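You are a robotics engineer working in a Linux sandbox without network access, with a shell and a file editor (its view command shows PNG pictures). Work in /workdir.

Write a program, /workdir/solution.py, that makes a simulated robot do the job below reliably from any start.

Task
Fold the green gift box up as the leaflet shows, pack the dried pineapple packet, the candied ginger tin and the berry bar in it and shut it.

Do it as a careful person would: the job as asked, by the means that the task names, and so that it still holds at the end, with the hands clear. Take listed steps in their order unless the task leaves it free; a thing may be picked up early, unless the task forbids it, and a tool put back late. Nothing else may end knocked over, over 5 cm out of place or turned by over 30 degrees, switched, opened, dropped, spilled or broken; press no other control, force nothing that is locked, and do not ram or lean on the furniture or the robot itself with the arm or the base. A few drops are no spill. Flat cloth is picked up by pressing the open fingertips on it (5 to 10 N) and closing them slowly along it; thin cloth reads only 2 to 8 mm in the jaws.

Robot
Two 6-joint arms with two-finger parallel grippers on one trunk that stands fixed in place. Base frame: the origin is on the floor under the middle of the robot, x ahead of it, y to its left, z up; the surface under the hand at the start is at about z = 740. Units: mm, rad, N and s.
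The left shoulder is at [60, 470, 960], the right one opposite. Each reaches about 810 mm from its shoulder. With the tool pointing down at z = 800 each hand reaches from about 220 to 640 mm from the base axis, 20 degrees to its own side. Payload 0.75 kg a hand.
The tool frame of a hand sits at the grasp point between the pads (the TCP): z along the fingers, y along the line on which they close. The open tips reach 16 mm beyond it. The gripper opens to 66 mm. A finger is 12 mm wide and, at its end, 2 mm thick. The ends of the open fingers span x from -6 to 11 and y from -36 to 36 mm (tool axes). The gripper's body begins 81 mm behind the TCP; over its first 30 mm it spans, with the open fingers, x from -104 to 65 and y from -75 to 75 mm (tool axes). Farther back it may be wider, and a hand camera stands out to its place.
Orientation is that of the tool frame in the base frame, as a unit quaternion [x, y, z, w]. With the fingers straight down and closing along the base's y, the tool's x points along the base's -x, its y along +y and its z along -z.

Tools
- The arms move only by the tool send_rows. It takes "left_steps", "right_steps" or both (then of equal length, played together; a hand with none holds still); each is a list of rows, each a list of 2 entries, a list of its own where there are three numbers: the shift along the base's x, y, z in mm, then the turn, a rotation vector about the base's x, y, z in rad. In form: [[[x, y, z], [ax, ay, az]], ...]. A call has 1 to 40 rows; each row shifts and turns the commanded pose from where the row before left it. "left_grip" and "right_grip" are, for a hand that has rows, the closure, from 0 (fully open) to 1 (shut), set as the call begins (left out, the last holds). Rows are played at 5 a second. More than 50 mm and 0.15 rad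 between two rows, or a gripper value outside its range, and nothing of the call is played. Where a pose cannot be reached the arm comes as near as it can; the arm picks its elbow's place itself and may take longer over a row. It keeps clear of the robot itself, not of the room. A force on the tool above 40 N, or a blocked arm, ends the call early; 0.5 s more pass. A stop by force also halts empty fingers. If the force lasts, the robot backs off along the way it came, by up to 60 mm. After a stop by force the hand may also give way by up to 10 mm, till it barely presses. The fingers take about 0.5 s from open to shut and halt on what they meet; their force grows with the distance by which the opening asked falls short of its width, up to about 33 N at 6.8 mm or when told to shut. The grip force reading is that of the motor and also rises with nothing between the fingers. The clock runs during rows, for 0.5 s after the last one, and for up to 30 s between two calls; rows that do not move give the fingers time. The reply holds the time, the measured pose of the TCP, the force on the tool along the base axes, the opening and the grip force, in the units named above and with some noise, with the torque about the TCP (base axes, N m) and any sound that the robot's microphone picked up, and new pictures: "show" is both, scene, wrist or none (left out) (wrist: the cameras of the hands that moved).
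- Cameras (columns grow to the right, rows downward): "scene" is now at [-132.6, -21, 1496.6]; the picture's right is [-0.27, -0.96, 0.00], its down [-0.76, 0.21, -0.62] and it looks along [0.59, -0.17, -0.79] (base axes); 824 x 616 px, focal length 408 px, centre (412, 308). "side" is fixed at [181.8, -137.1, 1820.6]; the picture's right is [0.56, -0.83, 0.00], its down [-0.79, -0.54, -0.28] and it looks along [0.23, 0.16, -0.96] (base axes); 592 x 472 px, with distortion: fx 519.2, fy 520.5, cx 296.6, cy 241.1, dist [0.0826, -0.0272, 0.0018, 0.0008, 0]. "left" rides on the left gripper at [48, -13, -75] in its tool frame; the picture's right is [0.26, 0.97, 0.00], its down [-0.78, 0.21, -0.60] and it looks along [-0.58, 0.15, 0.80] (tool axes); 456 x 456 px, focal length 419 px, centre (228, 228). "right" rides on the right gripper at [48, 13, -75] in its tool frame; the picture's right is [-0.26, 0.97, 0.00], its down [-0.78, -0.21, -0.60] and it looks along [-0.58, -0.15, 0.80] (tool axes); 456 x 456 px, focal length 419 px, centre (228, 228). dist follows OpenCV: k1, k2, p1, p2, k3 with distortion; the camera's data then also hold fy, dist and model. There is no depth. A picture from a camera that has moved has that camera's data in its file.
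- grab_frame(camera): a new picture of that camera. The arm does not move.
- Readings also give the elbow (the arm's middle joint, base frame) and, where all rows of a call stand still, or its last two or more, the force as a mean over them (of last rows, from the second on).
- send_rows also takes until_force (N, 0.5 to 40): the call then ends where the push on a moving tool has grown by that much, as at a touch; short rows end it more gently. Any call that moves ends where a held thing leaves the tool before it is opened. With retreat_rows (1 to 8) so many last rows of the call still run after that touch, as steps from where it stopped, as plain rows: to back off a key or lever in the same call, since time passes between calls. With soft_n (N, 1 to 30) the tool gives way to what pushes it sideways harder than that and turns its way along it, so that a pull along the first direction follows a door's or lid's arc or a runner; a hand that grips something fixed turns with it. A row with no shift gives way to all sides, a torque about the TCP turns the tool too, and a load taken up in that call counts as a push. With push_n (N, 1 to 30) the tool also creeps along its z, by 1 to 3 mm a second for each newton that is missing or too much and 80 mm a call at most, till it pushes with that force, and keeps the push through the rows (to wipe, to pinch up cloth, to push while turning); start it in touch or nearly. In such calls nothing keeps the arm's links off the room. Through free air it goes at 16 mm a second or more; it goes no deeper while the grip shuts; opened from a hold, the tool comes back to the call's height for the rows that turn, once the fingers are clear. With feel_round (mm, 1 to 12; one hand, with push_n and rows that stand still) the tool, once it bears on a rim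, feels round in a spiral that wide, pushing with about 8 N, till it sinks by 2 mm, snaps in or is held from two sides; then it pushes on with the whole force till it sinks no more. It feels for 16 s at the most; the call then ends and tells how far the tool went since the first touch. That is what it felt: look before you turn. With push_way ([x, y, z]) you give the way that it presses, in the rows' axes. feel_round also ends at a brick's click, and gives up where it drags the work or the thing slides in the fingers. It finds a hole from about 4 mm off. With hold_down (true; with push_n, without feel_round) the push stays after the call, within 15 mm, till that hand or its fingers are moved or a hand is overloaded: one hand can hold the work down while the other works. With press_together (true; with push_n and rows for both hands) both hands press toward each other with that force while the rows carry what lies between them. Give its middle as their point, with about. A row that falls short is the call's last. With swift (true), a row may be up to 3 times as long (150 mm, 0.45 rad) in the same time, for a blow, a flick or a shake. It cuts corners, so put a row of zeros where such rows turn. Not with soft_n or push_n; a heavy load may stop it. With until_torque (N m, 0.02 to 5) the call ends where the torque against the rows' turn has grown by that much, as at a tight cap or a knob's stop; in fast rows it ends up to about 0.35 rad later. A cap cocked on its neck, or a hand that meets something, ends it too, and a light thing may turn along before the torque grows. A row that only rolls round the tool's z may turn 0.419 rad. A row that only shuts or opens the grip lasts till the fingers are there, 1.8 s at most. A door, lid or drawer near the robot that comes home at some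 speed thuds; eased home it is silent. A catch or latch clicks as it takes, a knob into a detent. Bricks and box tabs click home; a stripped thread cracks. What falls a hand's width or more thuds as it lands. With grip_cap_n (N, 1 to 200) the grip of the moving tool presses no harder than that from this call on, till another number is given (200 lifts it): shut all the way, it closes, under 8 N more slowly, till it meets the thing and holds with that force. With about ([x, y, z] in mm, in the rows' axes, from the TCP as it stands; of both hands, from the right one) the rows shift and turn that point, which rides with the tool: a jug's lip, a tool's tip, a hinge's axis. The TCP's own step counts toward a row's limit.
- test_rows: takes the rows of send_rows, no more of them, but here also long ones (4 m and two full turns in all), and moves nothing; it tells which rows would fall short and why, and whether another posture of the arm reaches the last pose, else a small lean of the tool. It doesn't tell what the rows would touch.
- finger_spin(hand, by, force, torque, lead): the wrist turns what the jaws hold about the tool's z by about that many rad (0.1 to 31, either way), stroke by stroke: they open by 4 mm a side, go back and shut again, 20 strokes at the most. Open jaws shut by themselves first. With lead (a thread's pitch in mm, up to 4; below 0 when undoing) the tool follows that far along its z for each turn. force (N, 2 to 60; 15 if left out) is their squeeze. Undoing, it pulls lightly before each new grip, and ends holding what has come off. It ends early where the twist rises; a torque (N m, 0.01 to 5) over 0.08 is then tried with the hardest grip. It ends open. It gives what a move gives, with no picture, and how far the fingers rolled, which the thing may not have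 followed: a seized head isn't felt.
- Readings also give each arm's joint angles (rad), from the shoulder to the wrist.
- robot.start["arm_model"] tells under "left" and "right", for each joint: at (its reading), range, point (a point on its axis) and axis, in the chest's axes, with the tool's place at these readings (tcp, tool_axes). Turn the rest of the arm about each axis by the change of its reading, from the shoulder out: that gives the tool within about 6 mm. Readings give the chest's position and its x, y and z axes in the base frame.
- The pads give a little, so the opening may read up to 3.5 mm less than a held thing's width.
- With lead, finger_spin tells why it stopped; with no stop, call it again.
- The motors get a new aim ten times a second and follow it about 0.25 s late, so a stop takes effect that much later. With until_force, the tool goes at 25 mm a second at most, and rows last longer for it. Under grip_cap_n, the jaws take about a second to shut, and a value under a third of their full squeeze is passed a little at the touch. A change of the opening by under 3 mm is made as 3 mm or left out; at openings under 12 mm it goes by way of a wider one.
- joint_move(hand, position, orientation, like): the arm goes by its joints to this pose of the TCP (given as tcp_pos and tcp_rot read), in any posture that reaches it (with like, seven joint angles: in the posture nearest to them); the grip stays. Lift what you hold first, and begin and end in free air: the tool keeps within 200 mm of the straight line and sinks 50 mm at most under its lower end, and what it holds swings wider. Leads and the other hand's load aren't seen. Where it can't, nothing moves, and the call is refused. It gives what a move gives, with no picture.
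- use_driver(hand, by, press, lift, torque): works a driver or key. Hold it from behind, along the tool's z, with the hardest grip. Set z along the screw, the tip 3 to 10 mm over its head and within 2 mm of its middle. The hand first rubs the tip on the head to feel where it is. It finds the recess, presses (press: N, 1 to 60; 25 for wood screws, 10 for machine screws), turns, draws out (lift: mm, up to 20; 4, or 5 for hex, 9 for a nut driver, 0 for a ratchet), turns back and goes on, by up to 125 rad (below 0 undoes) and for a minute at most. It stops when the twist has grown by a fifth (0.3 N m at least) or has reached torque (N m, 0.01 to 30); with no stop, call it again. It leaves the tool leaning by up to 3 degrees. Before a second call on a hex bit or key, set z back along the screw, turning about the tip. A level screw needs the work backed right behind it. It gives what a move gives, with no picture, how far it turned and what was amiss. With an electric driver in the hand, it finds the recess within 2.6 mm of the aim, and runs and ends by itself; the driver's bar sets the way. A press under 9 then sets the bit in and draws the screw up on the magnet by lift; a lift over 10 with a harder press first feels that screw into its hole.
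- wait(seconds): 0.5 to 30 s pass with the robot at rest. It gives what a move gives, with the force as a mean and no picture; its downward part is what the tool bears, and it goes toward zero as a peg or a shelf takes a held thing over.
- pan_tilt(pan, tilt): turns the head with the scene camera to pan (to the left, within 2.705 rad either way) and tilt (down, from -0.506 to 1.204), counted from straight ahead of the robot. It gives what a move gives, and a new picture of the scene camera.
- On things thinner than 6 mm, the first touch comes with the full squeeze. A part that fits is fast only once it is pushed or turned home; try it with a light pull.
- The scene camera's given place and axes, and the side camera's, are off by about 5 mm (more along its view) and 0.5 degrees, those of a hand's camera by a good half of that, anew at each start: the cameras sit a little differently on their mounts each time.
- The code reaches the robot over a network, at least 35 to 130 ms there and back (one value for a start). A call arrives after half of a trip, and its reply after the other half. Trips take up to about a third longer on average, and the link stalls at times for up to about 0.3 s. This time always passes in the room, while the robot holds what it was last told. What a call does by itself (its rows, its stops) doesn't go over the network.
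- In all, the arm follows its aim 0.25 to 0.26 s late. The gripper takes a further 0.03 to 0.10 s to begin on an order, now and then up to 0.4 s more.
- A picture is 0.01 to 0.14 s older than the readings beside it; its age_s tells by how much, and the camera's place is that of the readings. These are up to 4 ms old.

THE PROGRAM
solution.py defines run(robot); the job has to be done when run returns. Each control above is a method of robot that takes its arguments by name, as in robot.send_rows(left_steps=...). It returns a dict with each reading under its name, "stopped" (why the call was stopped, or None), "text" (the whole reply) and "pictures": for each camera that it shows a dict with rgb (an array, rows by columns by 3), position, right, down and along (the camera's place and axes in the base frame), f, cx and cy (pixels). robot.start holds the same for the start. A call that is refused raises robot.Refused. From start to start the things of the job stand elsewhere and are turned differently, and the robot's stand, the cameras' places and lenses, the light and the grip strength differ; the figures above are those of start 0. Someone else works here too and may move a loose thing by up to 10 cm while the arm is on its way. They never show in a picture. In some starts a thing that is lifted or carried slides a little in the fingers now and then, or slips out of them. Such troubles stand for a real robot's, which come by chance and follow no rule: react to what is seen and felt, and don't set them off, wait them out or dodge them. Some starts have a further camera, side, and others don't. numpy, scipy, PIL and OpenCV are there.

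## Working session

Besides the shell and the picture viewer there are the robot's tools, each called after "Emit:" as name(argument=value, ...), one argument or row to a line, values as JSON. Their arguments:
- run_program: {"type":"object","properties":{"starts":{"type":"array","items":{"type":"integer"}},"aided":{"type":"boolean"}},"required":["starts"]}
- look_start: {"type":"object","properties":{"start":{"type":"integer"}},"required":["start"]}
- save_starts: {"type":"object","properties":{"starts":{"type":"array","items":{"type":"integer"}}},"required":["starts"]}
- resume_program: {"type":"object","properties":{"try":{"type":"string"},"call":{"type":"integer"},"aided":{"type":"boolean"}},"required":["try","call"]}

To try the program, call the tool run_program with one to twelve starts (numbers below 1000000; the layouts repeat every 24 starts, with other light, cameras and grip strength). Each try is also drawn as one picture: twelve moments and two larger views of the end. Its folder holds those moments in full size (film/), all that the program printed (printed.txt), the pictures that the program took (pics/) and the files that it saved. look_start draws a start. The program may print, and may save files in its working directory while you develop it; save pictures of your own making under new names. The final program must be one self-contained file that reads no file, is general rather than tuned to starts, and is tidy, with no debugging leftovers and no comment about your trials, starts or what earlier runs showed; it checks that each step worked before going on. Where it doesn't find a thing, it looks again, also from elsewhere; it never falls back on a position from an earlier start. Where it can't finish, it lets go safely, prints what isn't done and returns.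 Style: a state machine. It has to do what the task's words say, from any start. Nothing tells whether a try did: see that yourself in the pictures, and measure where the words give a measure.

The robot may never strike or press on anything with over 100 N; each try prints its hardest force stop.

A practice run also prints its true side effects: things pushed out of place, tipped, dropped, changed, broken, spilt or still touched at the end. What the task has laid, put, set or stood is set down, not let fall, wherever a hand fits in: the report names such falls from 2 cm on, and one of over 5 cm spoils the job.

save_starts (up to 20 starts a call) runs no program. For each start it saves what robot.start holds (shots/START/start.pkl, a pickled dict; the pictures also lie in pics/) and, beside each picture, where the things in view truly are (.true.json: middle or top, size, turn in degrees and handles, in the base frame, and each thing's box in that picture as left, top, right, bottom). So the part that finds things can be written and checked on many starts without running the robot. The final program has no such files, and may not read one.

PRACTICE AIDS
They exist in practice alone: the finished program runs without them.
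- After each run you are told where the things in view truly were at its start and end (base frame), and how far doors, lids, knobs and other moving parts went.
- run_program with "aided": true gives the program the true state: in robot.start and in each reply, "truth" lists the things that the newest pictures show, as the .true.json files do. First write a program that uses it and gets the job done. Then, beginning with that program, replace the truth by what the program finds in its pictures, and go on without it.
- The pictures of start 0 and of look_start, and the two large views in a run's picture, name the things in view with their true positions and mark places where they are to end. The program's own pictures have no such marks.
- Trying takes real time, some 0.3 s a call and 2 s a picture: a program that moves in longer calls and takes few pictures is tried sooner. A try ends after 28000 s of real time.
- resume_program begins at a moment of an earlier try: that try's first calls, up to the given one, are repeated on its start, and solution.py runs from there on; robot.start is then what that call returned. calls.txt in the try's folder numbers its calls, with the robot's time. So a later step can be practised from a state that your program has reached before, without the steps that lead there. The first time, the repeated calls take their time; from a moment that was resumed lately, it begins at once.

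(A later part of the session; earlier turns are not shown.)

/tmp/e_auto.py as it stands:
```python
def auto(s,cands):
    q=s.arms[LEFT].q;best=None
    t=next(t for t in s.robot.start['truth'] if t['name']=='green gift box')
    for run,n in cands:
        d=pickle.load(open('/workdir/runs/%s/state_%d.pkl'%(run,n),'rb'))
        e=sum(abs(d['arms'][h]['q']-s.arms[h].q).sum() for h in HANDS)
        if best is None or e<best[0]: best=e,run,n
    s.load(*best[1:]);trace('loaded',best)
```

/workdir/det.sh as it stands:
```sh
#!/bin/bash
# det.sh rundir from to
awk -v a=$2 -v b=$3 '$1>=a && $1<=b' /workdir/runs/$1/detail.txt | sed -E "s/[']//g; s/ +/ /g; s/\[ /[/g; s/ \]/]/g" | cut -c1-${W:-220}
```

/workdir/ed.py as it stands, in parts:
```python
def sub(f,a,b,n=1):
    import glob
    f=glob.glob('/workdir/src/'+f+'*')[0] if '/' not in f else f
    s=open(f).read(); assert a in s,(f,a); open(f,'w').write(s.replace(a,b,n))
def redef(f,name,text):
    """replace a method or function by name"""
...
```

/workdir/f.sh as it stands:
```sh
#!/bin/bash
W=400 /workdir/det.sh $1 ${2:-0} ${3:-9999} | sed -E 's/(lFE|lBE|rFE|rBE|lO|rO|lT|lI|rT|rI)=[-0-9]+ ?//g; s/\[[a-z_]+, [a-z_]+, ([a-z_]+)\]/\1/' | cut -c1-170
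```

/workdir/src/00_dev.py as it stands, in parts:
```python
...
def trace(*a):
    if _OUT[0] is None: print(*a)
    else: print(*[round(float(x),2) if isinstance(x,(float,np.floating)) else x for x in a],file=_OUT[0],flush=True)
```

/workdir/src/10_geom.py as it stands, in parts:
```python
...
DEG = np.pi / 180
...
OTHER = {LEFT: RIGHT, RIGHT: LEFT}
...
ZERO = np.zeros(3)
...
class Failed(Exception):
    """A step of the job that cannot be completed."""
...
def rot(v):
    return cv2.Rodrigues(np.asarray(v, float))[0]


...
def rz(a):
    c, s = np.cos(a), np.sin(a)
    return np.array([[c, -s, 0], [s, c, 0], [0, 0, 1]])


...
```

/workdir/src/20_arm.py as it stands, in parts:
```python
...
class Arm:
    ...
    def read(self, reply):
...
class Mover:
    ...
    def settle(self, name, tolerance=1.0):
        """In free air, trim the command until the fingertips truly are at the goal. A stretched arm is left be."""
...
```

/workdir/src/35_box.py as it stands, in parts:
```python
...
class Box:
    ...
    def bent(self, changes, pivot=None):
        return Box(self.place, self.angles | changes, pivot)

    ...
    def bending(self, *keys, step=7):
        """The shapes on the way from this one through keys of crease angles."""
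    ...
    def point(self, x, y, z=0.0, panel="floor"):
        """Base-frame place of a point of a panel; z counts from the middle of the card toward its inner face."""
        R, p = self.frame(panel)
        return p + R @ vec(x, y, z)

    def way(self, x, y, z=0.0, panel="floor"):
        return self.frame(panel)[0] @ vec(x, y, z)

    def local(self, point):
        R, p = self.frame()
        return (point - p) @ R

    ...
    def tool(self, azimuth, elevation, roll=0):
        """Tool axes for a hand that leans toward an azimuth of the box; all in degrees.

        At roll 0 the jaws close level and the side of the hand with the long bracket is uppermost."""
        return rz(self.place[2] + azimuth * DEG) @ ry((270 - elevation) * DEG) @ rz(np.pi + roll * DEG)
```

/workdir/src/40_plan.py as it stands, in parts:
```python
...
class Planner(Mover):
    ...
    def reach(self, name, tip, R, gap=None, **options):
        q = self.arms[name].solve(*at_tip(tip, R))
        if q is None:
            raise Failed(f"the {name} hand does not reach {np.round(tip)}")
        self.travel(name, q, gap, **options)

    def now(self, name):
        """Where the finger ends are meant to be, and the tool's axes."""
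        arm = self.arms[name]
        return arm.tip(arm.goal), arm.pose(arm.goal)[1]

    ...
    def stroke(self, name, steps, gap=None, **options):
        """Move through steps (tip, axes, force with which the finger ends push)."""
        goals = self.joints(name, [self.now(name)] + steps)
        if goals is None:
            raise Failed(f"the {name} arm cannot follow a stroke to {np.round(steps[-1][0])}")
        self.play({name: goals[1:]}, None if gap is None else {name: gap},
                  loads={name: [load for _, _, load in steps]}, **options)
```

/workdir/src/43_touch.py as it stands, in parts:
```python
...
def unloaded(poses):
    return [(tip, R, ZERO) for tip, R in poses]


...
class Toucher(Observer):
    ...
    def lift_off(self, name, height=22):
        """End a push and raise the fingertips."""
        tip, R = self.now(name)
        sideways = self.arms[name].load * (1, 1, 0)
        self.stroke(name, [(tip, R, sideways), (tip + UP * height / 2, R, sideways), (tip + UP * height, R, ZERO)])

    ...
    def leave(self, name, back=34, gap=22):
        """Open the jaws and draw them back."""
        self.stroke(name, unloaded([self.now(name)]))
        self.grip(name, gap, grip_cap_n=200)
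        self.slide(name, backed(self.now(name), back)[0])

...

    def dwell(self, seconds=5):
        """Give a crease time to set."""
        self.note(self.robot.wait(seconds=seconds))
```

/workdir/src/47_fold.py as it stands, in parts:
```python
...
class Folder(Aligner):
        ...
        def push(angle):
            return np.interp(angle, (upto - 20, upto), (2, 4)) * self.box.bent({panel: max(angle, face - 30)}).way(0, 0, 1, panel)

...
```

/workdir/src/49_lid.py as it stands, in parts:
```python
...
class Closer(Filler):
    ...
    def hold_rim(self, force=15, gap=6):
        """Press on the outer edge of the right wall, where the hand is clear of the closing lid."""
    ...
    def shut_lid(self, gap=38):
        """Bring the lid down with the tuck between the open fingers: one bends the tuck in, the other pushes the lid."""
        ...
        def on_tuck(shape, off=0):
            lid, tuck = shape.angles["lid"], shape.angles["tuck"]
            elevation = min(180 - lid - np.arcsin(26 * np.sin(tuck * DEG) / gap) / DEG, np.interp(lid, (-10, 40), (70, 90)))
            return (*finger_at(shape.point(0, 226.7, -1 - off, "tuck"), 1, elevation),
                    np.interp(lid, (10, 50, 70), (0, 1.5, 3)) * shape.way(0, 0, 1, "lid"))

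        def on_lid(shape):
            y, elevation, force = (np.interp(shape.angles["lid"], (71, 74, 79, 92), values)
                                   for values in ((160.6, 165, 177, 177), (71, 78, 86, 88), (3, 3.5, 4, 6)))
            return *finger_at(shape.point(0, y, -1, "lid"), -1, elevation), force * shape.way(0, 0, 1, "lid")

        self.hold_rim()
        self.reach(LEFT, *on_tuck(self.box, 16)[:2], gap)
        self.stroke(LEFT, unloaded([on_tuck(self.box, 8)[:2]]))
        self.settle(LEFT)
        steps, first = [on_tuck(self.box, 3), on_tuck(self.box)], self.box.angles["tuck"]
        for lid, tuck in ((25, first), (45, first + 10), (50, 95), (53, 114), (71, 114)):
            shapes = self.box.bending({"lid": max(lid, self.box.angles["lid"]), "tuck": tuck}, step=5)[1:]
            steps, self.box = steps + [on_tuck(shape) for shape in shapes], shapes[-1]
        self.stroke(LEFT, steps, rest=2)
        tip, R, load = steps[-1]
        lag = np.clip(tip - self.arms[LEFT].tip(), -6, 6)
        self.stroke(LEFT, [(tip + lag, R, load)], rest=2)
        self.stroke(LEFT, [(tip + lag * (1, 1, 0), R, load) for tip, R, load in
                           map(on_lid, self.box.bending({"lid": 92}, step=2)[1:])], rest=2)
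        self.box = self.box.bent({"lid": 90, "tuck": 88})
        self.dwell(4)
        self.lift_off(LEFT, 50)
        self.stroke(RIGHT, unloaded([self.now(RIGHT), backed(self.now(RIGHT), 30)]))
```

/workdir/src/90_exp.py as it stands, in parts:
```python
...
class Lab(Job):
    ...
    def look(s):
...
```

```bash
cd /workdir; ls runs | tail -12; ./f.sh $(ls runs | grep ^085) | tail -30; cat runs/085*/out.txt | tail; cat src/42_look.py
```

```text
079_start18
079_start3
079_start9
080_start0
081_start0
082_start0
083_start0
084_start0
084_start18
084_start3
084_start9
085_start0
721 travel r [98.9 5. 65.2] is [98.8 6.8 66.] gap 5.7 F [2. -1. 1.] ~371,44,741/-91/0 F=90 B=89 Lid=-17 Tk=71 lW=85 rW=87 
723 slide r [87.6 5. 53.9] is [88.8 7.2 54.4] gap 5.7 F [3. -1. 2.] ~371,44,741/-91/0 F=90 B=89 Lid=-17 Tk=71 rW=87 
724 settle r [87.6 5. 53.9] is [87.7 5.8 52.9] gap 5.7 F [2. -3. 2.] ~371,44,741/-91/0 F=90 B=89 Lid=-17 Tk=71 rW=87 
725 hold_rim r [83.4 5. 49.6] is [85.1 4.6 47.8] gap 7.4 F [3. 3. 18.] ~370,44,741/-91/0 F=90 B=89 Lid=-17 Tk=71 rW=87 
726 travel l [0. 89.9 181.7] is [-3. 88.7 181.7] gap 37.9 F [-3. -3. -1.] ~370,45,741/-91/0 F=90 B=89 Lid=-17 Tk=71 lW=85 rW=87 
727 shut_lid l [-0. 85.2 175.2] is [-3.1 84. 175.2] gap 37.9 F [4. 4. -0.] ~370,45,741/-91/0 F=90 B=89 Lid=-17 Tk=71 lW=85 rW=87 
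728 settle l [-0. 85.2 175.2] is [-0.6 85.7 175.9] gap 37.9 F [-4. -3. -1.] ~370,45,741/-91/0 F=90 B=89 Lid=-17 Tk=71 lW=85 rW=87 
729 shut_lid l [-0. -20.8 69.3] is [2.9 -28.5 75.3] gap 38.4 F [2. -0. 4.] ~370,45,741/-91/0 F=90 Lid=64 Tk=100 lW=88 rW=89 
730 shut_lid l [-2.8 -14.9 63.4] is [5.4 -25.6 73.6] gap 39.3 F [-5. -6. 14.] ~370,45,741/-91/0 F=92 Lid=66 Tk=102 lW=88 rW=89 
731 shut_lid l [-2.8 -35.2 53.3] is [3.2 -29.2 78.3] gap 37.9 F [1. 1. 3.] ~370,45,741/-91/0 F=88 Lid=63 Tk=102 lW=88 rW=88 
loaded (np.float64(0.007822322218118127), '084_start0', 720)
STEP shut_lid call 720
   TEXT 731 stopped in row 4 (left hand): the held thing left the tool; the commanded pose is now the measured one
FAILED a move fell short: stopped in row 4 (left hand): the held thing left the tool; the commanded pose is now the measured one ['shut_lid', 'stroke', 'play', 'play', 'send']
ABORT Stopped('a move fell short: stopped in row 4 (left hand): the held thing left the tool; the commanded pose is now the measured one') [('exp', 2601), ('wrapped', 2512), ('shut_lid', 2295), ('stroke', 1290), ('play', 2529), ('play', 361), ('send', 384)]
END calls 733 real 17 cpu 1


# ---------------------------------------------------------------- looking

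GOOD_SCORE = 0.53


class Observer(Planner):
    """Calibrates the arms and keeps track of the box and the goods."""

    def __init__(self, robot):
        super().__init__(robot)
        self.locked = set()  # the side walls whose tabs are home
        self.seen_box = self.seen_scene = self.seen_after = None  # at the last look: box, scene, the reply before it

    def scene(self):
        return View(self.robot.grab_frame(camera="scene")["pictures"]["scene"])

    def hand_view(self, name, picture=None):
        picture = picture or self.robot.grab_frame(camera=name)["pictures"][name]
        return View(picture, self.arms[name].camera(picture))

    def turn_head(self, x, y):
        self.note(self.robot.pan_tilt(pan=float(np.arctan2(y, x + 150)), tilt=float(np.arctan2(750, np.hypot(x + 140, y)))))
        return View(self.reply["pictures"]["scene"])

    def view_from(self, name, target, eyes):
        """Take a hand's camera to the first of the eye points that it can reach, and look at the target."""
        arm, points = self.arms[name], self.obstacles(name)
        at, axes = arm.camera_in_tool()
        for eye in eyes:
            turns = [tool_frame(target - eye, (1, 0.01, 0)) @ rz(roll * DEG) @ axes.T for roll in range(0, 360, 15)]
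            goals = [q for q in (arm.solve(eye - R @ at, R, 0.1) for R in turns) if q is not None]
            for q in sorted(goals, key=lambda q: np.linalg.norm((q - self.parked(name)) / JOINT_STEP)):
                if self.room(name, q, OPEN, points) > 30:
                    self.travel(name, q, OPEN, rest=2, show="wrist")
                    return self.hand_view(name, self.reply["pictures"][name])
        raise Failed(f"the {name} camera finds no place from which to see {np.round(target)}")

    def view_from_above(self, name, spot, turn=0.0):
        """A steep view of a spot on the table; turn shifts the eye round it."""
        target = np.r_[spot[:2], TABLE + 20]
        home = rz(turn) @ unit((SHOULDER[name] - target) * (1, 1, 0))
        return self.view_from(name, target, [target + UP * height + rz(aside) @ home * back for back in (40, 110, 190, 280)
                                             for height in (290, 370) for aside in (0, 0.7, -0.7)])

    def telling_poses(self, name, seed):
        """Joint angles from which pictures of the flat blank tell most about an arm's errors."""
        arm, points, rng = self.arms[name], self.obstacles(name), np.random.default_rng(seed)
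        at, axes = arm.camera_in_tool()
        options = []
        for _ in range(12000):
            R = rot(np.r_[rng.normal(0, 0.35, 2) - (0.25 * arm.side, 0), 0]) @ rz(rng.uniform(-1.6, 1.6)) @ DOWN
            target = self.box.point(rng.uniform(-90, 90), rng.uniform(-30, 100))
            p = target - (R @ axes)[:, 2] * rng.uniform(210, 560) - R @ at
            q = arm.solve(p, R, 0.12) if (R @ axes)[2, 2] < -0.55 and 230 < p[0] < 540 and p[2] > TABLE + 110 else None
            if q is not None and abs(q[3]) < 1.4 and abs(q[5]) < 2.4 and self.room(name, q, OPEN, points) > 55:
                options.append((q, information(arm, q, target)))
            if len(options) == 250:
                break
        known, chosen = np.eye(len(arm.error)), []
        while options and len(chosen) < 8:
            q, gain = options.pop(int(np.argmax([np.linalg.slogdet(known + gain)[1] for _, gain in options])))
            known, chosen = known + gain, chosen + [q]
        return chosen

    def calibrate_arm(self, name):
        """Calibrate an arm on the flat blank. Gives the views that were taken meanwhile."""
        arm = self.arms[name]
        for seed in range(3):
            poses, pictures, scenes = self.telling_poses(name, seed), [], []
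            while poses:
                q = poses.pop(int(np.argmin([abs((q - arm.goal) / JOINT_STEP).max() for q in poses])))
                self.travel(name, q, OPEN, margin=45, rest=2, show="wrist")
                pictures.append(self.reply["pictures"][name])
                scenes += [self.scene()] if len(poses) in (1, 4) else []
            self.park(name)
            before = self.box.place
            self.see_blank()
            if np.linalg.norm(self.box.point(0, 200) - Box(before).point(0, 200)) < 2 and calibrate(arm, pictures, before):
                return scenes + [self.hand_view(name, picture) for picture in pictures]
        raise Failed(f"the {name} arm's pictures do not agree")

    def see_blank(self):
        """Find the flat blank with the scene camera. Gives the view."""
        for aside in (0, 120, -120):
            view = self.turn_head(430, -50 + aside)
            place = find_blank(view)
            if place is not None:
                self.box = self.seen_box = Box(place)
                self.seen_scene = view
                return view
        raise Failed("the flat box is nowhere to be seen")

    def hand_sight(self, name, view):
        p, R = self.arms[name].pose()
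        finger = FINGER_SURFACE[:56] + (0, self.arms[name].gap / 2, 0)
        return Sight(view, [p + finger * (1, side, 1) @ R.T for side in (1, -1)])

    def look(self):
        """Measure the box from the head and from both hands, nearer by if need be. Gives the angles of its creases."""
        if self.reply is self.seen_after:
            return self.box.angles
        self.park(*HANDS)
        for name in HANDS:
            self.travel(name, self.parked(name), OPEN, rest=3)
        scene = self.scene()
        sights = [Sight(scene)] + [self.hand_sight(name, self.hand_view(name)) for name in HANDS]
        fixed = {f"{name} {part}": 90 for name in self.locked for part in ("top", "inner", "front ear", "back ear")}
        guesses = [self.box.bent(fixed), self.seen_box.bent(fixed)]
        for shift, turn, nearer in ((84, 24, ()), (264, 176, ()), (84, 48, HANDS)):
            for name in nearer:
                sights.append(self.hand_sight(name, self.view_from_above(name, guesses[0].place)))
                self.park(name)
            box = BoxFinder(sights, guesses, fixed).find(shift, turn)
            agreement = [sight.agreement(Shape(box)) for sight in sights]
            trace("  agreement", np.array(agreement))
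            if np.median(agreement) > 0.78:
                self.box = self.seen_box = box.bent({"floor": 0})
                self.seen_scene, self.seen_after = scene, self.reply
                return self.box.angles
            guesses = [guess.moved(box.place) for guess in guesses] if turn > 90 else guesses
        raise Failed("the box cannot be made out")

    def confirm_box(self):
        """Make sure that the box has not been moved since the last look: card and table have not changed places."""
        views = self.scene(), self.seen_scene
        if min(cv2.erode(a.card_mask() & b.wood_mask(), np.ones((5, 5))).sum() for a, b in (views, views[::-1])) > 25:
            raise Failed("the box has been moved")

    def see_good(self, name):
        """Find one of the goods on the table from close by: where it was last, else where it may be, else anywhere."""
        self.park(RIGHT)
        for spot in self.spots_for(name):
            try:
                score, place = find_good(self.view_from_above(LEFT, spot), name, spot, 150)
                if score > GOOD_SCORE - 0.1 and np.linalg.norm(place[:2] - spot[:2]) > 40:
                    score, place = find_good(self.view_from_above(LEFT, place), name, place, 30)
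            except Failed:
                continue
            if score > GOOD_SCORE:
                self.goods[name] = place
                self.unsure.discard(name)
                return place
        raise Failed(f"the {name} is nowhere to be seen")

    def find_unsure(self):
        for name in sorted(self.unsure):
            self.see_good(name)

    def spots_for(self, name):
        if name in self.goods:
            yield self.goods[name]
        self.park(LEFT)
        yield find_good(self.scene(), name, (450, 50), 330)[1]
        for x, y in itertools.product((320, 520), (100, 280, -80)):
            yield vec(x, y)
```

```bash
cd /workdir; for k in 0 3 9 18; do echo == $k; grep -n "shut_lid" -A3 runs/084_start$k/out.txt | grep -v TEXT | cut -c1-170 | sed -E 's/(lFE|lBE|rFE|rBE|lO|rO|lT|lI|rT|rI)=[-0-9]+ ?//g' | head -24; done; grep shut_lid runs/084_start3/detail.txt | head -0; cat lib.py | head -40
```

```text
== 0
185:STEP shut_lid call 720
187:FAILED a move fell short: stopped in row 4 (left hand): the held thing left the tool; the commanded pose is now the measured one ['shut_lid', 'lift_off', 'stroke', 'p
188-STEP free_hands call 736
189-  agreement [1.   0.95 0.95]
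190-LOOK [347.  53.] -78 F=91 B=89 Lid=12 Tk=75 lW=84 rW=83  pin:[  7.   4. 755. 103.   0.] gin:[ 53.   4.
--
195:STEP shut_lid call 764
198:FAILED a move fell short: stopped in row 4 (left hand): the held thing left the tool; the commanded pose is now the measured one ['shut_lid', 'lift_off', 'stroke', 'p
199-STEP free_hands call 778
200-  agreement [0.99 0.95 0.94]
201-LOOK [342.  56.] -77 F=91 B=89 Lid=13 Tk=75 lW=85 rW=84  pin:[  9.   4. 755. 105.   0.] gin:[ 55.   4.
--
206:STEP shut_lid call 809
208:FAILED a move fell short: stopped in row 4 (left hand): the held thing left the tool; the commanded pose is now the measured one ['shut_lid', 'lift_off', 'stroke', 'p
209-STEP free_hands call 825
210-  agreement [1.   0.99 0.99]
211-LOOK [346.  51.] -77 F=91 B=89 Lid=9 Tk=78 lW=84 rW=84  pin:[  7.   4. 755. 105.   0.] gin:[ 56.   4. 
--
216:STEP shut_lid call 852
218:FAILED a move fell short: stopped in row 4 (left hand): the held thing left the tool; the commanded pose is now the measured one ['shut_lid', 'lift_off', 'stroke', 'p
219-STEP free_hands call 869
220-  agreement [0.99 0.98 0.96]
221-LOOK [348.  52.] -79 F=91 B=90 Lid=12 Tk=78 lW=84 rW=83  pin:[  8.   2. 755. 104.   0.] gin:[ 57.   3.
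--
== 3
155:STEP shut_lid call 626
157:FAILED a move fell short: stopped in row 4 (right hand): the held thing left the tool; the commanded pose is now the measured one ['shut_lid', 'stroke', 'play', 'play
158-STEP free_hands call 643
159-  agreement [1.   0.88 0.95]
160-LOOK [363.  43.] -88 F=92 B=90 Lid=16 Tk=77 lW=84 rW=84  pin:[ 11.   3. 755.  95.   0.] gin:[  59.    
--
177:STEP shut_lid call 696
178-  agreement [0.98 0.97 0.93]
179-LOOK [363.  41.] -89 F=92 B=90 Lid=33 Tk=61 lW=84 rW=85  pin:[ 14.   2. 755.  94.   0.] gin:[  54.    
180:STEP shut_lid call 718
181-  agreement [1.   0.98 0.87]
182-LOOK [363.  41.] -89 F=93 B=90 Lid=37 Tk=59 lW=84 rW=85  pin:[ 14.   3. 755.  94.   0.] gin:[  54.    
183:STEP shut_lid call 738
184-  agreement [1.   0.86 0.89]
185-LOOK [363.  42.] -89 F=91 B=90 Lid=92 Tk=95 lW=84 rW=86 ERR 0.8 1.1 -0.1 Tk=7 lW=-5 pin:[ 13.   3. 755
186-END calls 759 real 896 cpu 137
== 9
151:STEP shut_lid call 632
153:FAILED a move fell short: stopped in row 4 (left hand): the held thing left the tool; the commanded pose is now the measured one ['shut_lid', 'lift_off', 'stroke', 'p
154-STEP free_hands call 647
155-  agreement [0.96 0.94 0.98]
156-LOOK [360.  51.] -80 F=91 B=90 Lid=11 Tk=76 lW=83 rW=84  pin:[  7.  -1. 755. 101.   0.] gin:[ 49.  -1.
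--
161:STEP shut_lid call 674
162-  agreement [0.95 0.93 0.89]
163-LOOK [377.  44.] -90 F=93 B=90 Lid=35 Tk=59 lW=84 rW=86  pin:[  7.  -0. 755.  91.   0.] gin:[ 49.  -0.
164:STEP shut_lid call 695
165-  agreement [1.   0.95 0.91]
166-LOOK [377.  44.] -90 F=91 B=90 Lid=92 Tk=88 lW=84 rW=89  pin:[  8.   0. 755.  91.   0.] gin:[ 50.  -1.
167-END calls 715 real 843 cpu 123
== 18
197:STEP shut_lid call 821
198-  agreement [0.98 0.98 0.85]
199-LOOK [372.  43.] -90 F=92 B=90 Lid=36 Tk=60 lW=84 rW=86  pin:[  6.   4. 755.  90.   0.] gin:[ 48.  -0.
200:STEP shut_lid call 843
201-  agreement [1.   0.98 0.82]
202-LOOK [371.  43.] -90 F=92 B=90 Lid=38 Tk=59 lW=84 rW=86  pin:[  6.   5. 755.  90.   0.] gin:[ 48.  -0.
203:STEP shut_lid call 865
204-  agreement [1.   0.97 0.81]
205-LOOK [370.  43.] -91 F=87 B=90 Lid=92 Tk=84 lW=84 rW=94 ERR -1.9 0.5 -0.2 lW=-5 rW=5 pin:[  6.   4. 75
206-END calls 886 real 1056 cpu 152
import glob,pickle,sys
exec(''.join(open(f).read() for f in sorted(glob.glob('/workdir/src/[0-5]*.py'))))
def arms_of(d):
    st=pickle.load(open('/workdir/shots/12/start.pkl','rb'));A={h:Arm(h,st) for h in HANDS}
    for h in HANDS: A[h].__dict__.update(d['arms'][h])
    return A
def views_of(d):
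    A=arms_of(d);return [View(x['pic'],A[x['cam']].camera(x['pic']) if x['cam'] in HANDS else None) for x in d['shots']]
def tile(ims,cols,out='v/a.png',sc=1):
    ims=[cv2.resize(np.uint8(i),None,fx=sc,fy=sc,interpolation=cv2.INTER_AREA if sc<1 else cv2.INTER_CUBIC) for i in ims]
    H=max(i.shape[0] for i in ims);W=max(i.shape[1] for i in ims);ims=[cv2.copyMakeBorder(i,0,H-i.shape[0],0,W-i.shape[1],0) for i in ims]
    while len(ims)%cols: ims.append(np.zeros_like(ims[0]))
    cv2.imwrite('/workdir/'+out,np.vstack([np.hstack(ims[i:i+cols]) for i in range(0,len(ims),cols)])[...,::-1])
```

```bash
cd /workdir; cat ed.py; python3 - <<'E'
exec(open('/workdir/ed.py').read())
sub('43','''    def dwell(''','''    def track(self, name, steps, most=9):
        """Move through the steps one by one, making up for the give of the arm. Gives the miss at the last."""
        lead = miss = ZERO
        for tip, R, load in steps:
            lead = np.clip(lead + 0.7 * miss, -most, most)
            with contextlib.suppress(Stopped):
                self.stroke(name, [(tip + lead, R, load)], rest=2)
            miss = tip - self.arms[name].tip()
        return miss

    def dwell(''')
sub('49','''                    np.interp(lid, (10, 50, 70), (0, 1.5, 3)) * shape.way(0, 0, 1, "lid"))''','''                    np.interp(lid, (10, 50, 70), (0, 1.5, 2.5)) * shape.way(0, 0, 1, "lid")
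                    + np.interp(tuck, (80, 115), (0, 1.3)) * shape.way(0, 0, 1, "tuck"))''')
s=open('/workdir/src/49_lid.py').read()
a=s.index('        steps, first = [on_tuck');b=s.index('        self.box = self.box.bent({"lid": 90')
s=s[:a]+'''        lid, tuck = self.box.angles["lid"], self.box.angles["tuck"]
        shapes = self.box.bending({"lid": max(lid, 25)}, {"lid": max(lid, 45), "tuck": tuck + 10}, {"lid": 50, "tuck": 95}, step=5)
        self.stroke(LEFT, [on_tuck(self.box, 3)] + [on_tuck(shape) for shape in shapes])
        shapes = [self.box.bent({"lid": lid, "tuck": tuck}) for lid, tuck in
                  ((52, 106), (54, 118), (57, 118), (60, 118), (64, 118), (68, 117), (71, 115), (71, 115))]
        self.track(LEFT, [on_tuck(shape) for shape in shapes]
                   + [on_lid(self.box.bent({"lid": lid})) for lid in (72.5, 74, 76.5, 79, 83, 87, 90, 91)])
'''+s[b:]
open('/workdir/src/49_lid.py','w').write(s)
E
cat /tmp/e_auto.py - <<'E' | ./mk.sh
def exp(s):
    auto(s,[('084_start0',720),('084_start3',626),('084_start9',632),('084_start18',821)])
    n0=s.note
    def note(r):
        n0(r)
        if r.get('stopped'): trace('  right force',s.arms[RIGHT].force, s.box.local(s.arms[RIGHT].tip()))
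        return r
    s.note=note
    s.shut_lid();s.look()
E
```

```text
def sub(f,a,b,n=1):
    import glob
    f=glob.glob('/workdir/src/'+f+'*')[0] if '/' not in f else f
    s=open(f).read(); assert a in s,(f,a); open(f,'w').write(s.replace(a,b,n))
def redef(f,name,text):
    """replace a method or function by name"""
    import glob,re
    f=glob.glob('/workdir/src/'+f+'*')[0];L=open(f).read().split('\n')
    i=next(k for k,l in enumerate(L) if re.match(r'\s*def %s\('%name,l));ind=len(L[i])-len(L[i].lstrip())
    j=next((k for k in range(i+1,len(L)) if L[k].strip() and len(L[k])-len(L[k].lstrip())<=ind),len(L))
    while not L[j-1].strip(): j-=1
    new=text.strip('\n').split('\n') if text.strip() else []
    if not new and j<len(L) and not L[j].strip(): j+=1
    open(f,'w').write('\n'.join(L[:i]+new+L[j:]))
```

Emit:
resume_program(
  try="084_start0",
  call=720,
  aided=true,
)

```text
start 0: the program ran to its end; ended at 1850 s after 37 calls; force stops 0; side effects: none; picture: runs/086_start0/film.png
truly, at the start (base frame, mm): green gift box middle [401.0, -179.0, 741.0], turned 171.0 degrees; dried pineapple packet middle [274.0, 81.0, 753.0], turned 158.0 degrees; green gift box inside top [400.0, -183.0, 742.0], turned 171.0 degrees; candied ginger tin middle [413.0, 166.0, 753.0], turned -12.0 degrees; berry bar middle [552.0, 23.0, 750.0], turned 62.0 degrees; green gift box back wall middle [388.0, -254.0, 741.0], turned to -0.0 degrees (shut 90.0, open 0.0); green gift box lid middle [376.0, -328.0, 741.0], turned to -0.0 degrees (shut 90.0, open 0.0); green gift box left back ear middle [493.0, -269.0, 741.0], turned to 0.0 degrees (shut 90.0, open 0.0); green gift box left lid wing middle [471.0, -345.0, 741.0], turned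 to 0.0 degrees (shut 90.0, open 0.0); green gift box tuck flap middle [365.0, -398.0, 741.0], turned to -0.0 degrees (shut 90.0, open 0.0); green gift box left outer wall middle [510.0, -197.0, 741.0], turned to -0.0 degrees (shut 90.0, open 0.0); green gift box right lid wing middle [282.0, -314.0, 741.0], turned to 0.0 degrees (shut 90.0, open 0.0); green gift box right back ear middle [285.0, -235.0, 741.0], turned to 0.0 degrees (shut 90.0, open 0.0); green gift box left wall top middle [537.0, -201.0, 741.0], turned to -0.0 degrees (shut 90.0, open 0.0); chard marker middle [365.0, 275.0, 775.0], turned -90.0 degrees; green gift box left inner wall middle [564.0, -206.0, 741.0], turned to -0.0 degrees (shut 90.0, open 0.0)
truly, at the end (base frame, mm): green gift box middle [370.0, 45.0, 741.0], turned -92.0 degrees; dried pineapple packet middle [372.0, 38.0, 755.0], turned 89.0 degrees; green gift box inside top [374.0, 45.0, 742.0], turned -92.0 degrees; candied ginger tin middle [372.0, -7.0, 755.0], turned 123.0 degrees; berry bar middle [372.0, 83.0, 752.0], turned -92.0 degrees; chard marker middle [365.0, 275.0, 775.0], turned -90.0 degrees; kale marker middle [415.0, 275.0, 775.0], turned -90.0 degrees; level float middle [275.0, 315.0, 781.0], turned -90.0 degrees; filler cap middle [280.0, 240.0, 749.0], turned -90.0 degrees; green gift box left wall top middle [372.0, 129.0, 791.0], turned to 95.5 degrees (shut 90.0, open 0.0); green gift box left lid wing middle [369.0, 123.0, 775.0], turned to 88.6 degrees (shut 90.0, open 0.0); basil marker middle [465.0, 275.0, 775.0], turned -90.0 degrees; lamp post middle [531.0, 248.0, 835.0], turned -90.0 degrees; green gift box left outer wall middle [372.0, 131.0, 766.0], turned to 89.5 degrees (shut 90.0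, open 0.0); lamp post middle [531.0, 302.0, 835.0], turned -90.0 degrees; green gift box left inner wall middle [372.0, 126.0, 766.0], turned to 83.7 degrees (shut 90.0, open 0.0)
truly, parts that move: green gift box back wall turns from 90 (shut) to 0 (open) degrees: -0 at the start, -0 to 91.5 on the way, 91.2 at the end; green gift box lid turns from 90 (shut) to 0 (open) degrees: -0 at the start, -16.7 to 86.6 on the way, 86.6 at the end; green gift box left back ear turns from 90 (shut) to 0 (open) degrees: 0 at the start, 0 to 0 on the way, 0 at the end; green gift box left lid wing turns from 90 (shut) to 0 (open) degrees: 0 at the start, 0 to 88.6 on the way, 88.6 at the end; green gift box tuck flap turns from 90 (shut) to 0 (open) degrees: -0 at the start, -0 to 124.6 on the way, 92.8 at the end; green gift box left outer wall turns from 90 (shut) to 0 (open) degrees: -0 at the start, -0 to 89.5 on the way, 89.5 at the end; green gift box right lid wing turns from 90 (shut) to 0 (open) degrees: 0 at the start, 0 to 88.7 on the way, 88.6 at the end; green gift box right back ear turns from 90 (shut) to 0 (open) degrees: 0 at the start, 0 to 90.2 on the way, 89.5 at the end
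```

```bash
cd /workdir; ./f.sh 086_start0 728 | head -24; cut -c1-170 runs/086*/out.txt | tail
```

```text
728 settle l [-0. 85.2 175.2] is [-1.6 84.6 175.9] gap 37.9 F [-4. -2. -0.] ~370,44,741/-91/0 F=90 B=89 Lid=-17 Tk=71 lW=85 rW=87 
729 settle l [-0. 85.2 175.2] is [0.2 84.6 176.1] gap 37.9 F [-4. -4. 0.] ~370,44,741/-91/0 F=90 B=89 Lid=-17 Tk=71 lW=85 rW=87 
730 shut_lid l [-0. -16.9 100.6] is [3.3 -20.3 101.3] gap 37.9 F [4. 2. -0.] ~370,45,741/-91/0 F=90 B=90 Lid=47 Tk=91 lW=87 rW=88 
731 track l [-0. -14.3 94.8] is [4.1 -18. 98.1] gap 38.1 F [-1. -3. 2.] ~370,45,741/-91/0 F=90 B=90 Lid=47 Tk=100 lW=87 rW=88 
732 track l [-2.9 -8.1 86.9] is [2.5 -16.8 88.1] gap 38.2 F [-2. -5. 2.] ~370,45,741/-91/0 F=90 B=89 Lid=55 Tk=109 lW=88 rW=88 
733 track l [-4.6 -5.7 84.3] is [-0.9 -11.5 84.3] gap 38.2 F [4. 1. -1.] ~370,45,741/-91/0 F=90 B=89 Lid=54 Tk=123 lW=88 rW=88 
734 track l [-4. -8.1 81.9] is [-1.5 -11.2 82.] gap 38.1 F [4. 1. 1.] ~370,45,741/-91/0 F=90 B=89 Lid=55 Tk=125 lW=88 rW=88 
735 track l [-2.9 -12.2 77.3] is [-1.7 -13.6 77.3] gap 38.4 F [4. 1. -0.] ~370,45,741/-91/0 F=90 B=89 Lid=59 Tk=124 lW=88 rW=89 
736 track l [-1.8 -16.1 72.7] is [-1.7 -15.9 72.2] gap 38.4 F [3. 3. 0.] ~370,45,741/-91/0 F=90 B=90 Lid=63 Tk=124 lW=88 rW=89 
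737 track l [-0.6 -19.9 69.5] is [-1.6 -18.3 68.5] gap 38.4 F [4. 2. 0.] ~370,45,741/-91/0 F=90 B=90 Lid=66 Tk=123 lW=88 rW=89 
738 track l [0.5 -21.3 70.1] is [-1.7 -19.5 69.3] gap 38.4 F [-1. -1. 0.] ~370,45,741/-91/0 F=90 B=91 Lid=64 Tk=122 lW=88 rW=89 
739 track l [1.7 -23.5 69.8] is [0.2 -27.1 67.8] gap 38.4 F [-4. -1. 1.] ~370,45,741/-91/0 F=90 B=92 Lid=69 Tk=108 lW=88 rW=89 
740 track l [1.5 -22.9 71.] is [1.3 -29.1 67.7] gap 38.1 F [-5. -3. 2.] ~370,45,741/-91/0 F=90 B=92 Lid=70 Tk=103 lW=88 rW=89 
741 track l [0.6 -26.9 72.6] is [0.7 -31.9 69.9] gap 37.9 F [-3. -2. 1.] ~370,45,741/-91/0 F=90 Lid=70 Tk=103 lW=88 rW=89 
742 track l [0.1 -33.6 72.3] is [-0.5 -38.2 68.9] gap 37.9 F [-3. -2. 1.] ~370,45,741/-91/0 F=90 Lid=74 Tk=102 lW=88 rW=89 
743 track l [0.4 -35.1 67.8] is [-0.1 -39.4 63.9] gap 37.9 F [-2. -1. 1.] ~370,45,741/-91/0 F=90 Lid=78 Tk=100 lW=88 rW=89 
744 track l [0.5 -36.2 63.4] is [-0.4 -40.3 59.1] gap 37.9 F [-3. -1. 2.] ~370,45,741/-91/0 F=90 Lid=82 Tk=97 lW=88 rW=89 
745 track l [0.8 -36.8 59.9] is [-0.3 -40.4 55.5] gap 37.9 F [-3. -2. 2.] ~370,45,741/-92/0 F=89 Lid=85 Tk=94 lW=89 rW=89 
746 track l [1. -37.3 58.9] is [-0.4 -40.7 54.6] gap 37.9 F [-1. -1. 2.] ~370,45,741/-92/0 F=89 Lid=86 Tk=93 lW=89 rW=89 
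748 lift_off l [1. -37.3 108.9] is [0.4 -37.2 109.1] gap 37.9 F [-0. 0. -2.] ~370,45,741/-92/0 F=89 B=91 Lid=87 Tk=93 lW=89 rW=89 
749 shut_lid r [104.6 5. 70.8] is [104.9 3.3 69.1] gap 5.7 F [-2. 3. -3.] ~370,45,741/-92/0 F=89 Lid=87 Tk=93 lW=89 rW=89 
750 travel l [-213.7 -66.9 258.2] is [-215.7 -68.1 259.5] gap 37.9 F [2. 3. 0.] ~370,45,741/-92/0 F=89 B=91 Lid=87 Tk=93 lW=89 rW=89 
751 travel r [345.4 -49.1 257.7] is [345.1 -47.5 258.1] gap 5.7 F [-1. 2. 0.] ~370,45,741/-92/0 lW=89 
752 travel l [-213.7 -66.9 258.2] is [-216.3 -68.6 259.2] gap 65.9 F [1. 3. 0.] ~370,45,741/-92/0 lW=89 
loaded (np.float64(0.006120973994240386), '084_start0', 720)
STEP shut_lid call 720
  agreement [1.   0.97 0.96]
LOOK [373.  51.] -92 F=88 B=91 Lid=89 Tk=94 lFE=90 lBE=90 lW=84 lO=90 lT=90 lI=90 rFE=90 rBE=90 rW=87 rO=88 rT=90 rI=90  pin:[  8.   2. 755.  89.   0.] gin:[ 53.   4. 755
holder [474. 280.   0.] true [[465.0, 275.0, 775.0]]
END calls 756 real 35 cpu 5
```

```bash
cd /workdir; ./f.sh 084_start3 744 756; ./f.sh 084_start9 702 712;  ./f.sh 084_start18 872 883
```

```text
745 shut_lid l [15. -16.9 137.2] is [13.5 -16.7 136.] gap 37.8 F [-1. -1. 1.] ~364,43,741/-89/0 F=91 B=91 Lid=35 Tk=60 lW=86 rW=86 
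746 settle l [15. -16.9 137.2] is [14.6 -17.8 136.7] gap 37.8 F [-4. -2. 0.] ~364,43,741/-89/0 F=91 B=91 Lid=35 Tk=60 lW=86 rW=86 
747 shut_lid l [15. -22.9 64.4] is [13.4 -15.5 66.2] gap 38.2 F [4. 1. 0.] ~364,43,741/-89/0 F=91 B=89 Lid=68 Tk=125 lW=88 rW=88 
748 grip l [15. -22.9 64.4] is [13.2 -15.1 66.2] gap 62.3 F [5. 1. -0.] ~364,43,741/-89/0 F=91 B=89 Lid=65 Tk=106 lW=88 rW=88 
749 shut_lid l [15. -48.3 45.] is [10.8 -49.9 42.4] gap 62.1 F [-3. -3. 6.] ~364,43,741/-89/0 F=89 Lid=92 Tk=88 lW=89 rW=89 
751 lift_off l [15. -48.3 95.] is [15.4 -47.9 94.5] gap 62.1 F [-1. -0. -2.] ~364,42,741/-89/0 F=89 B=91 Lid=92 Tk=88 rW=89 
752 shut_lid r [104.7 5. 70.5] is [104.7 8.7 70.1] gap 6.3 F [-3. 3. -3.] ~364,44,741/-89/0 F=89 Lid=92 Tk=88 rW=89 
753 travel l [-218.9 -45.1 255.2] is [-219.2 -46. 253.8] gap 62.1 F [2. 3. 0.] ~364,44,741/-89/0 F=89 B=91 Lid=92 Tk=88 lW=89 rW=89 
754 travel r [337.1 -53.5 258.3] is [336.7 -51.8 256.9] gap 6.3 F [-0. 3. -0.] ~364,44,741/-89/0 Lid=92 lW=89 
755 travel l [-218.9 -45.1 255.2] is [-219.8 -46.9 253.5] gap 65.9 F [1. 2. 0.] ~364,44,741/-89/0 Lid=92 lW=89 
756 travel r [337.1 -53.5 258.3] is [337. -52.4 256.6] gap 65.9 F [-1. 4. 1.] ~364,44,741/-89/0 Lid=92 lW=89 
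702 settle l [15. -13.2 141.3] is [15.1 -12.6 140.8] gap 37.8 F [1. 1. 1.] ~367,43,741/-90/0 F=91 B=91 Lid=33 Tk=60 lW=85 rW=86 
703 shut_lid l [15. -23.1 64.3] is [12.1 -16.8 65.2] gap 37.8 F [3. 2. -1.] ~367,43,741/-90/0 F=91 B=89 Lid=70 Tk=123 lW=88 rW=88 
704 grip l [15. -23.1 64.3] is [11.9 -16.5 65.6] gap 62.0 F [2. 0. -1.] ~367,43,741/-90/0 F=91 B=89 Lid=66 Tk=104 lW=88 rW=88 
705 shut_lid l [15. -48.4 44.9] is [11.2 -49.4 42.3] gap 62.0 F [-5. -4. 9.] ~367,43,741/-90/0 F=89 Lid=92 Tk=88 lW=89 rW=88 
707 lift_off l [15. -48.4 94.9] is [12.4 -49. 93.9] gap 62.0 F [0. 0. -2.] ~367,43,741/-90/0 F=89 B=91 Lid=92 Tk=88 rW=88 
708 shut_lid r [104.7 5. 70.5] is [104.8 8.4 71.9] gap 7.8 F [-1. 2. -2.] ~367,44,741/-90/0 F=89 Lid=92 Tk=88 lW=89 rW=88 
709 travel l [-219.4 -61.1 258.5] is [-219.3 -62. 257.] gap 62.0 F [1. 2. -0.] ~367,44,741/-90/0 F=89 B=91 Lid=92 Tk=88 lW=89 rW=88 
710 travel r [335.8 -63.3 257.3] is [334.8 -62.8 256.9] gap 7.8 F [-2. 2. 0.] ~367,44,741/-90/0 Lid=92 lW=89 
711 travel l [-219.4 -61.1 258.5] is [-219.6 -62.4 257.] gap 65.9 F [1. 2. 0.] ~367,44,741/-90/0 Lid=92 lW=89 
712 travel r [335.8 -63.3 257.3] is [335.7 -64.2 256.1] gap 65.5 F [-0. 2. 1.] ~367,44,741/-90/0 Lid=92 lW=89 
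872 shut_lid l [15. -18. 136.] is [14.4 -19.7 136.6] gap 38.2 F [0. -1. 1.] ~369,42,741/-91/0 F=91 B=91 Lid=36 Tk=59 lW=85 rW=86 
873 settle l [15. -18. 136.] is [14.1 -18.5 135.3] gap 38.2 F [-4. -3. 0.] ~369,42,741/-91/0 F=91 B=91 Lid=36 Tk=59 lW=85 rW=86 
874 shut_lid l [15. -23. 64.4] is [11.3 -17.8 65.] gap 38.2 F [5. 0. -1.] ~369,42,741/-91/0 F=91 B=89 Lid=71 Tk=124 lW=88 rW=88 
875 grip l [15. -23. 64.4] is [10.7 -17.2 65.] gap 62.3 F [2. 0. -1.] ~369,42,741/-91/0 F=91 B=89 Lid=66 Tk=104 lW=88 rW=88 
876 shut_lid l [15. -48.4 45.] is [10.2 -50.7 42.3] gap 61.9 F [-7. -3. 8.] ~368,42,741/-91/0 F=89 Lid=92 Tk=88 lW=89 rW=89 
878 lift_off l [15. -48.4 95.] is [12.1 -49.2 93.] gap 62.3 F [1. -0. -2.] ~369,42,741/-91/0 F=89 B=91 Lid=92 Tk=88 rW=89 
879 shut_lid r [104.7 5. 70.5] is [106. 6.6 70.5] gap 7.9 F [-2. 2. -3.] ~369,43,741/-91/0 F=89 Lid=92 Tk=88 rW=89 
880 travel l [-225.7 -59.4 263.4] is [-227.2 -61.1 263.3] gap 62.3 F [1. 2. 1.] ~369,43,741/-91/0 F=89 B=91 Lid=92 Tk=88 lW=89 rW=89 
881 travel r [338.5 -56. 259.7] is [338.8 -55.7 259.9] gap 7.9 F [-1. 2. 1.] ~369,43,741/-91/0 Lid=92 lW=89 
882 travel l [-225.7 -59.4 263.4] is [-228. -62.1 262.8] gap 65.9 F [1. 2. 0.] ~369,43,741/-91/0 Lid=92 lW=89 
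883 travel r [338.5 -56. 259.7] is [340.6 -56.8 259.2] gap 65.5 F [-1. 1. 0.] ~369,43,741/-91/0 Lid=92 lW=89 
```

```bash
cd /workdir; python3 - <<'E'
exec(open('/workdir/ed.py').read())
redef('43','track','''
    def track(self, name, steps, most=9):
        """Move through the steps one by one, making up for the give of the arm; the other hand keeps its push."""
        lead = miss = ZERO
        hold = *self.now(OTHER[name]), self.arms[OTHER[name]].load
        for tip, R, load in steps:
            lead = np.clip(lead + 0.7 * miss, -most, most)
            try:
                self.stroke(name, [(tip + lead, R, load)], rest=2)
            except Stopped:
                self.stroke(OTHER[name], [hold])
            miss = tip - self.arms[name].tip()
        if np.linalg.norm(miss) > most:
            raise Failed(f"the {name} hand is held up")
''')
redef('49','shut_lid','''
    def shut_lid(self, gap=38):
        """Bring the lid down with the tuck between the open fingers: one bends the tuck in, the other pushes the lid."""
        def finger_at(point, side, elevation):
            R = rot(self.box.way(1, 0) * (90 - elevation) * DEG) @ self.box.tool(180, 78) @ rz(np.pi)
            return point - side * R[:, 1] * np.sign(R[:, 1] @ self.box.way(0, -1)) * gap / 2, R

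        def on_tuck(shape, off=0):
            lid, tuck = shape.angles["lid"], shape.angles["tuck"]
            elevation = min(180 - lid - np.arcsin(26 * np.sin(tuck * DEG) / gap) / DEG, np.interp(lid, (-10, 40), (70, 90)))
            load = (np.interp(lid, (10, 50, 70), (0, 1.5, 2.5)) * shape.way(0, 0, 1, "lid")
                    + np.interp(tuck, (80, 115), (0, 1.5)) * shape.way(0, 0, 1, "tuck"))
            return *finger_at(shape.point(0, 226.7, -1 - off, "tuck"), 1, elevation), load

        def on_lid(lid):
            y, elevation, force = (np.interp(lid, (75, 77, 81, 94), values)
                                   for values in ((161, 165, 177, 177), (66, 75, 85, 88), (2.5, 2.5, 3, 7)))
            shape = self.box.bent({"lid": lid})
            return *finger_at(shape.point(0, y, -1, "lid"), -1, elevation), force * shape.way(0, 0, 1, "lid")

        lid, tuck = self.box.angles["lid"], self.box.angles["tuck"]
        over = self.box.bending({"lid": max(lid, 25)}, {"lid": max(lid, 45), "tuck": tuck + 10}, {"lid": 50, "tuck": 95}, step=5)
        inside = [self.box.bent({"lid": lid, "tuck": tuck}) for lid, tuck in
                  ((52, 106), (54, 117), (57, 117), (61, 117), (66, 117), (71, 116), (75, 113))]
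        self.hold_rim()
        self.reach(LEFT, *on_tuck(self.box, 16)[:2], gap)
        self.stroke(LEFT, unloaded([on_tuck(self.box, 8)[:2]]))
        self.settle(LEFT)
        self.stroke(LEFT, [on_tuck(self.box, 3)] + [on_tuck(shape) for shape in over])
        self.track(LEFT, [on_tuck(shape) for shape in inside] + [on_lid(lid) for lid in (76, 77, 79, 81, 85)])
        self.stroke(LEFT, [on_lid(lid) for lid in (88, 91, 94)], rest=4)
        self.box = self.box.bent({"lid": 91, "tuck": 88})
        self.lift_off(LEFT, 50)
        self.leave(RIGHT, 30, 14)
''')
E
cat /tmp/e_auto.py - <<'E' | ./mk.sh
def exp(s):
    auto(s,[('084_start0',720),('084_start3',626),('084_start9',632),('084_start18',821)])
    s.shut_lid();s.look()
E
```

```text
(no output)
```

Emit:
resume_program(
  try="084_start0",
  call=720,
  aided=true,
)

```text
start 0: the program ran to its end; ended at 1844 s after 34 calls; force stops 0; side effects: none; picture: runs/087_start0/film.png
truly, at the start (base frame, mm): green gift box middle [401.0, -179.0, 741.0], turned 171.0 degrees; dried pineapple packet middle [274.0, 81.0, 753.0], turned 158.0 degrees; green gift box inside top [400.0, -183.0, 742.0], turned 171.0 degrees; candied ginger tin middle [413.0, 166.0, 753.0], turned -12.0 degrees; berry bar middle [552.0, 23.0, 750.0], turned 62.0 degrees; green gift box back wall middle [388.0, -254.0, 741.0], turned to -0.0 degrees (shut 90.0, open 0.0); green gift box lid middle [376.0, -328.0, 741.0], turned to -0.0 degrees (shut 90.0, open 0.0); green gift box left back ear middle [493.0, -269.0, 741.0], turned to 0.0 degrees (shut 90.0, open 0.0); green gift box left lid wing middle [471.0, -345.0, 741.0], turned to 0.0 degrees (shut 90.0, open 0.0); green gift box tuck flap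 middle [365.0, -398.0, 741.0], turned to -0.0 degrees (shut 90.0, open 0.0); green gift box left outer wall middle [510.0, -197.0, 741.0], turned to -0.0 degrees (shut 90.0, open 0.0); green gift box right lid wing middle [282.0, -314.0, 741.0], turned to 0.0 degrees (shut 90.0, open 0.0); green gift box right back ear middle [285.0, -235.0, 741.0], turned to 0.0 degrees (shut 90.0, open 0.0); green gift box left wall top middle [537.0, -201.0, 741.0], turned to -0.0 degrees (shut 90.0, open 0.0); chard marker middle [365.0, 275.0, 775.0], turned -90.0 degrees; green gift box left inner wall middle [564.0, -206.0, 741.0], turned to -0.0 degrees (shut 90.0, open 0.0)
truly, at the end (base frame, mm): green gift box middle [370.0, 46.0, 741.0], turned -91.0 degrees; dried pineapple packet middle [373.0, 39.0, 755.0], turned 89.0 degrees; green gift box inside top [374.0, 46.0, 742.0], turned -91.0 degrees; candied ginger tin middle [372.0, -6.0, 755.0], turned 123.0 degrees; berry bar middle [372.0, 84.0, 752.0], turned -91.0 degrees; chard marker middle [365.0, 275.0, 775.0], turned -90.0 degrees; level float middle [275.0, 315.0, 781.0], turned -90.0 degrees; kale marker middle [415.0, 275.0, 775.0], turned -90.0 degrees; filler cap middle [280.0, 240.0, 749.0], turned -90.0 degrees; green gift box left wall top middle [372.0, 130.0, 791.0], turned to 95.5 degrees (shut 90.0, open 0.0); basil marker middle [465.0, 275.0, 775.0], turned -90.0 degrees; green gift box left lid wing middle [371.0, 124.0, 771.0], turned to 88.8 degrees (shut 90.0, open 0.0); green gift box left outer wall middle [372.0, 132.0, 766.0], turned to 89.5 degrees (shut 90.0, open 0.0); lamp post middle [531.0, 248.0, 835.0], turned -90.0 degrees; lamp post middle [531.0, 302.0, 835.0], turned -90.0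 degrees; green gift box left inner wall middle [372.0, 127.0, 766.0], turned to 83.7 degrees (shut 90.0, open 0.0)
truly, parts that move: green gift box back wall turns from 90 (shut) to 0 (open) degrees: -0 at the start, -0 to 91.5 on the way, 91.4 at the end; green gift box lid turns from 90 (shut) to 0 (open) degrees: -0 at the start, -16.7 to 91 on the way, 91 at the end; green gift box left back ear turns from 90 (shut) to 0 (open) degrees: 0 at the start, 0 to 0 on the way, 0 at the end; green gift box left lid wing turns from 90 (shut) to 0 (open) degrees: 0 at the start, 0 to 88.8 on the way, 88.8 at the end; green gift box tuck flap turns from 90 (shut) to 0 (open) degrees: -0 at the start, -0 to 123.4 on the way, 88.5 at the end; green gift box left outer wall turns from 90 (shut) to 0 (open) degrees: -0 at the start, -0 to 89.5 on the way, 89.5 at the end; green gift box right lid wing turns from 90 (shut) to 0 (open) degrees: 0 at the start, 0 to 88.8 on the way, 88.7 at the end; green gift box right back ear turns from 90 (shut) to 0 (open) degrees: 0 at the start, 0 to 90.4 on the way, 89.5 at the end
```

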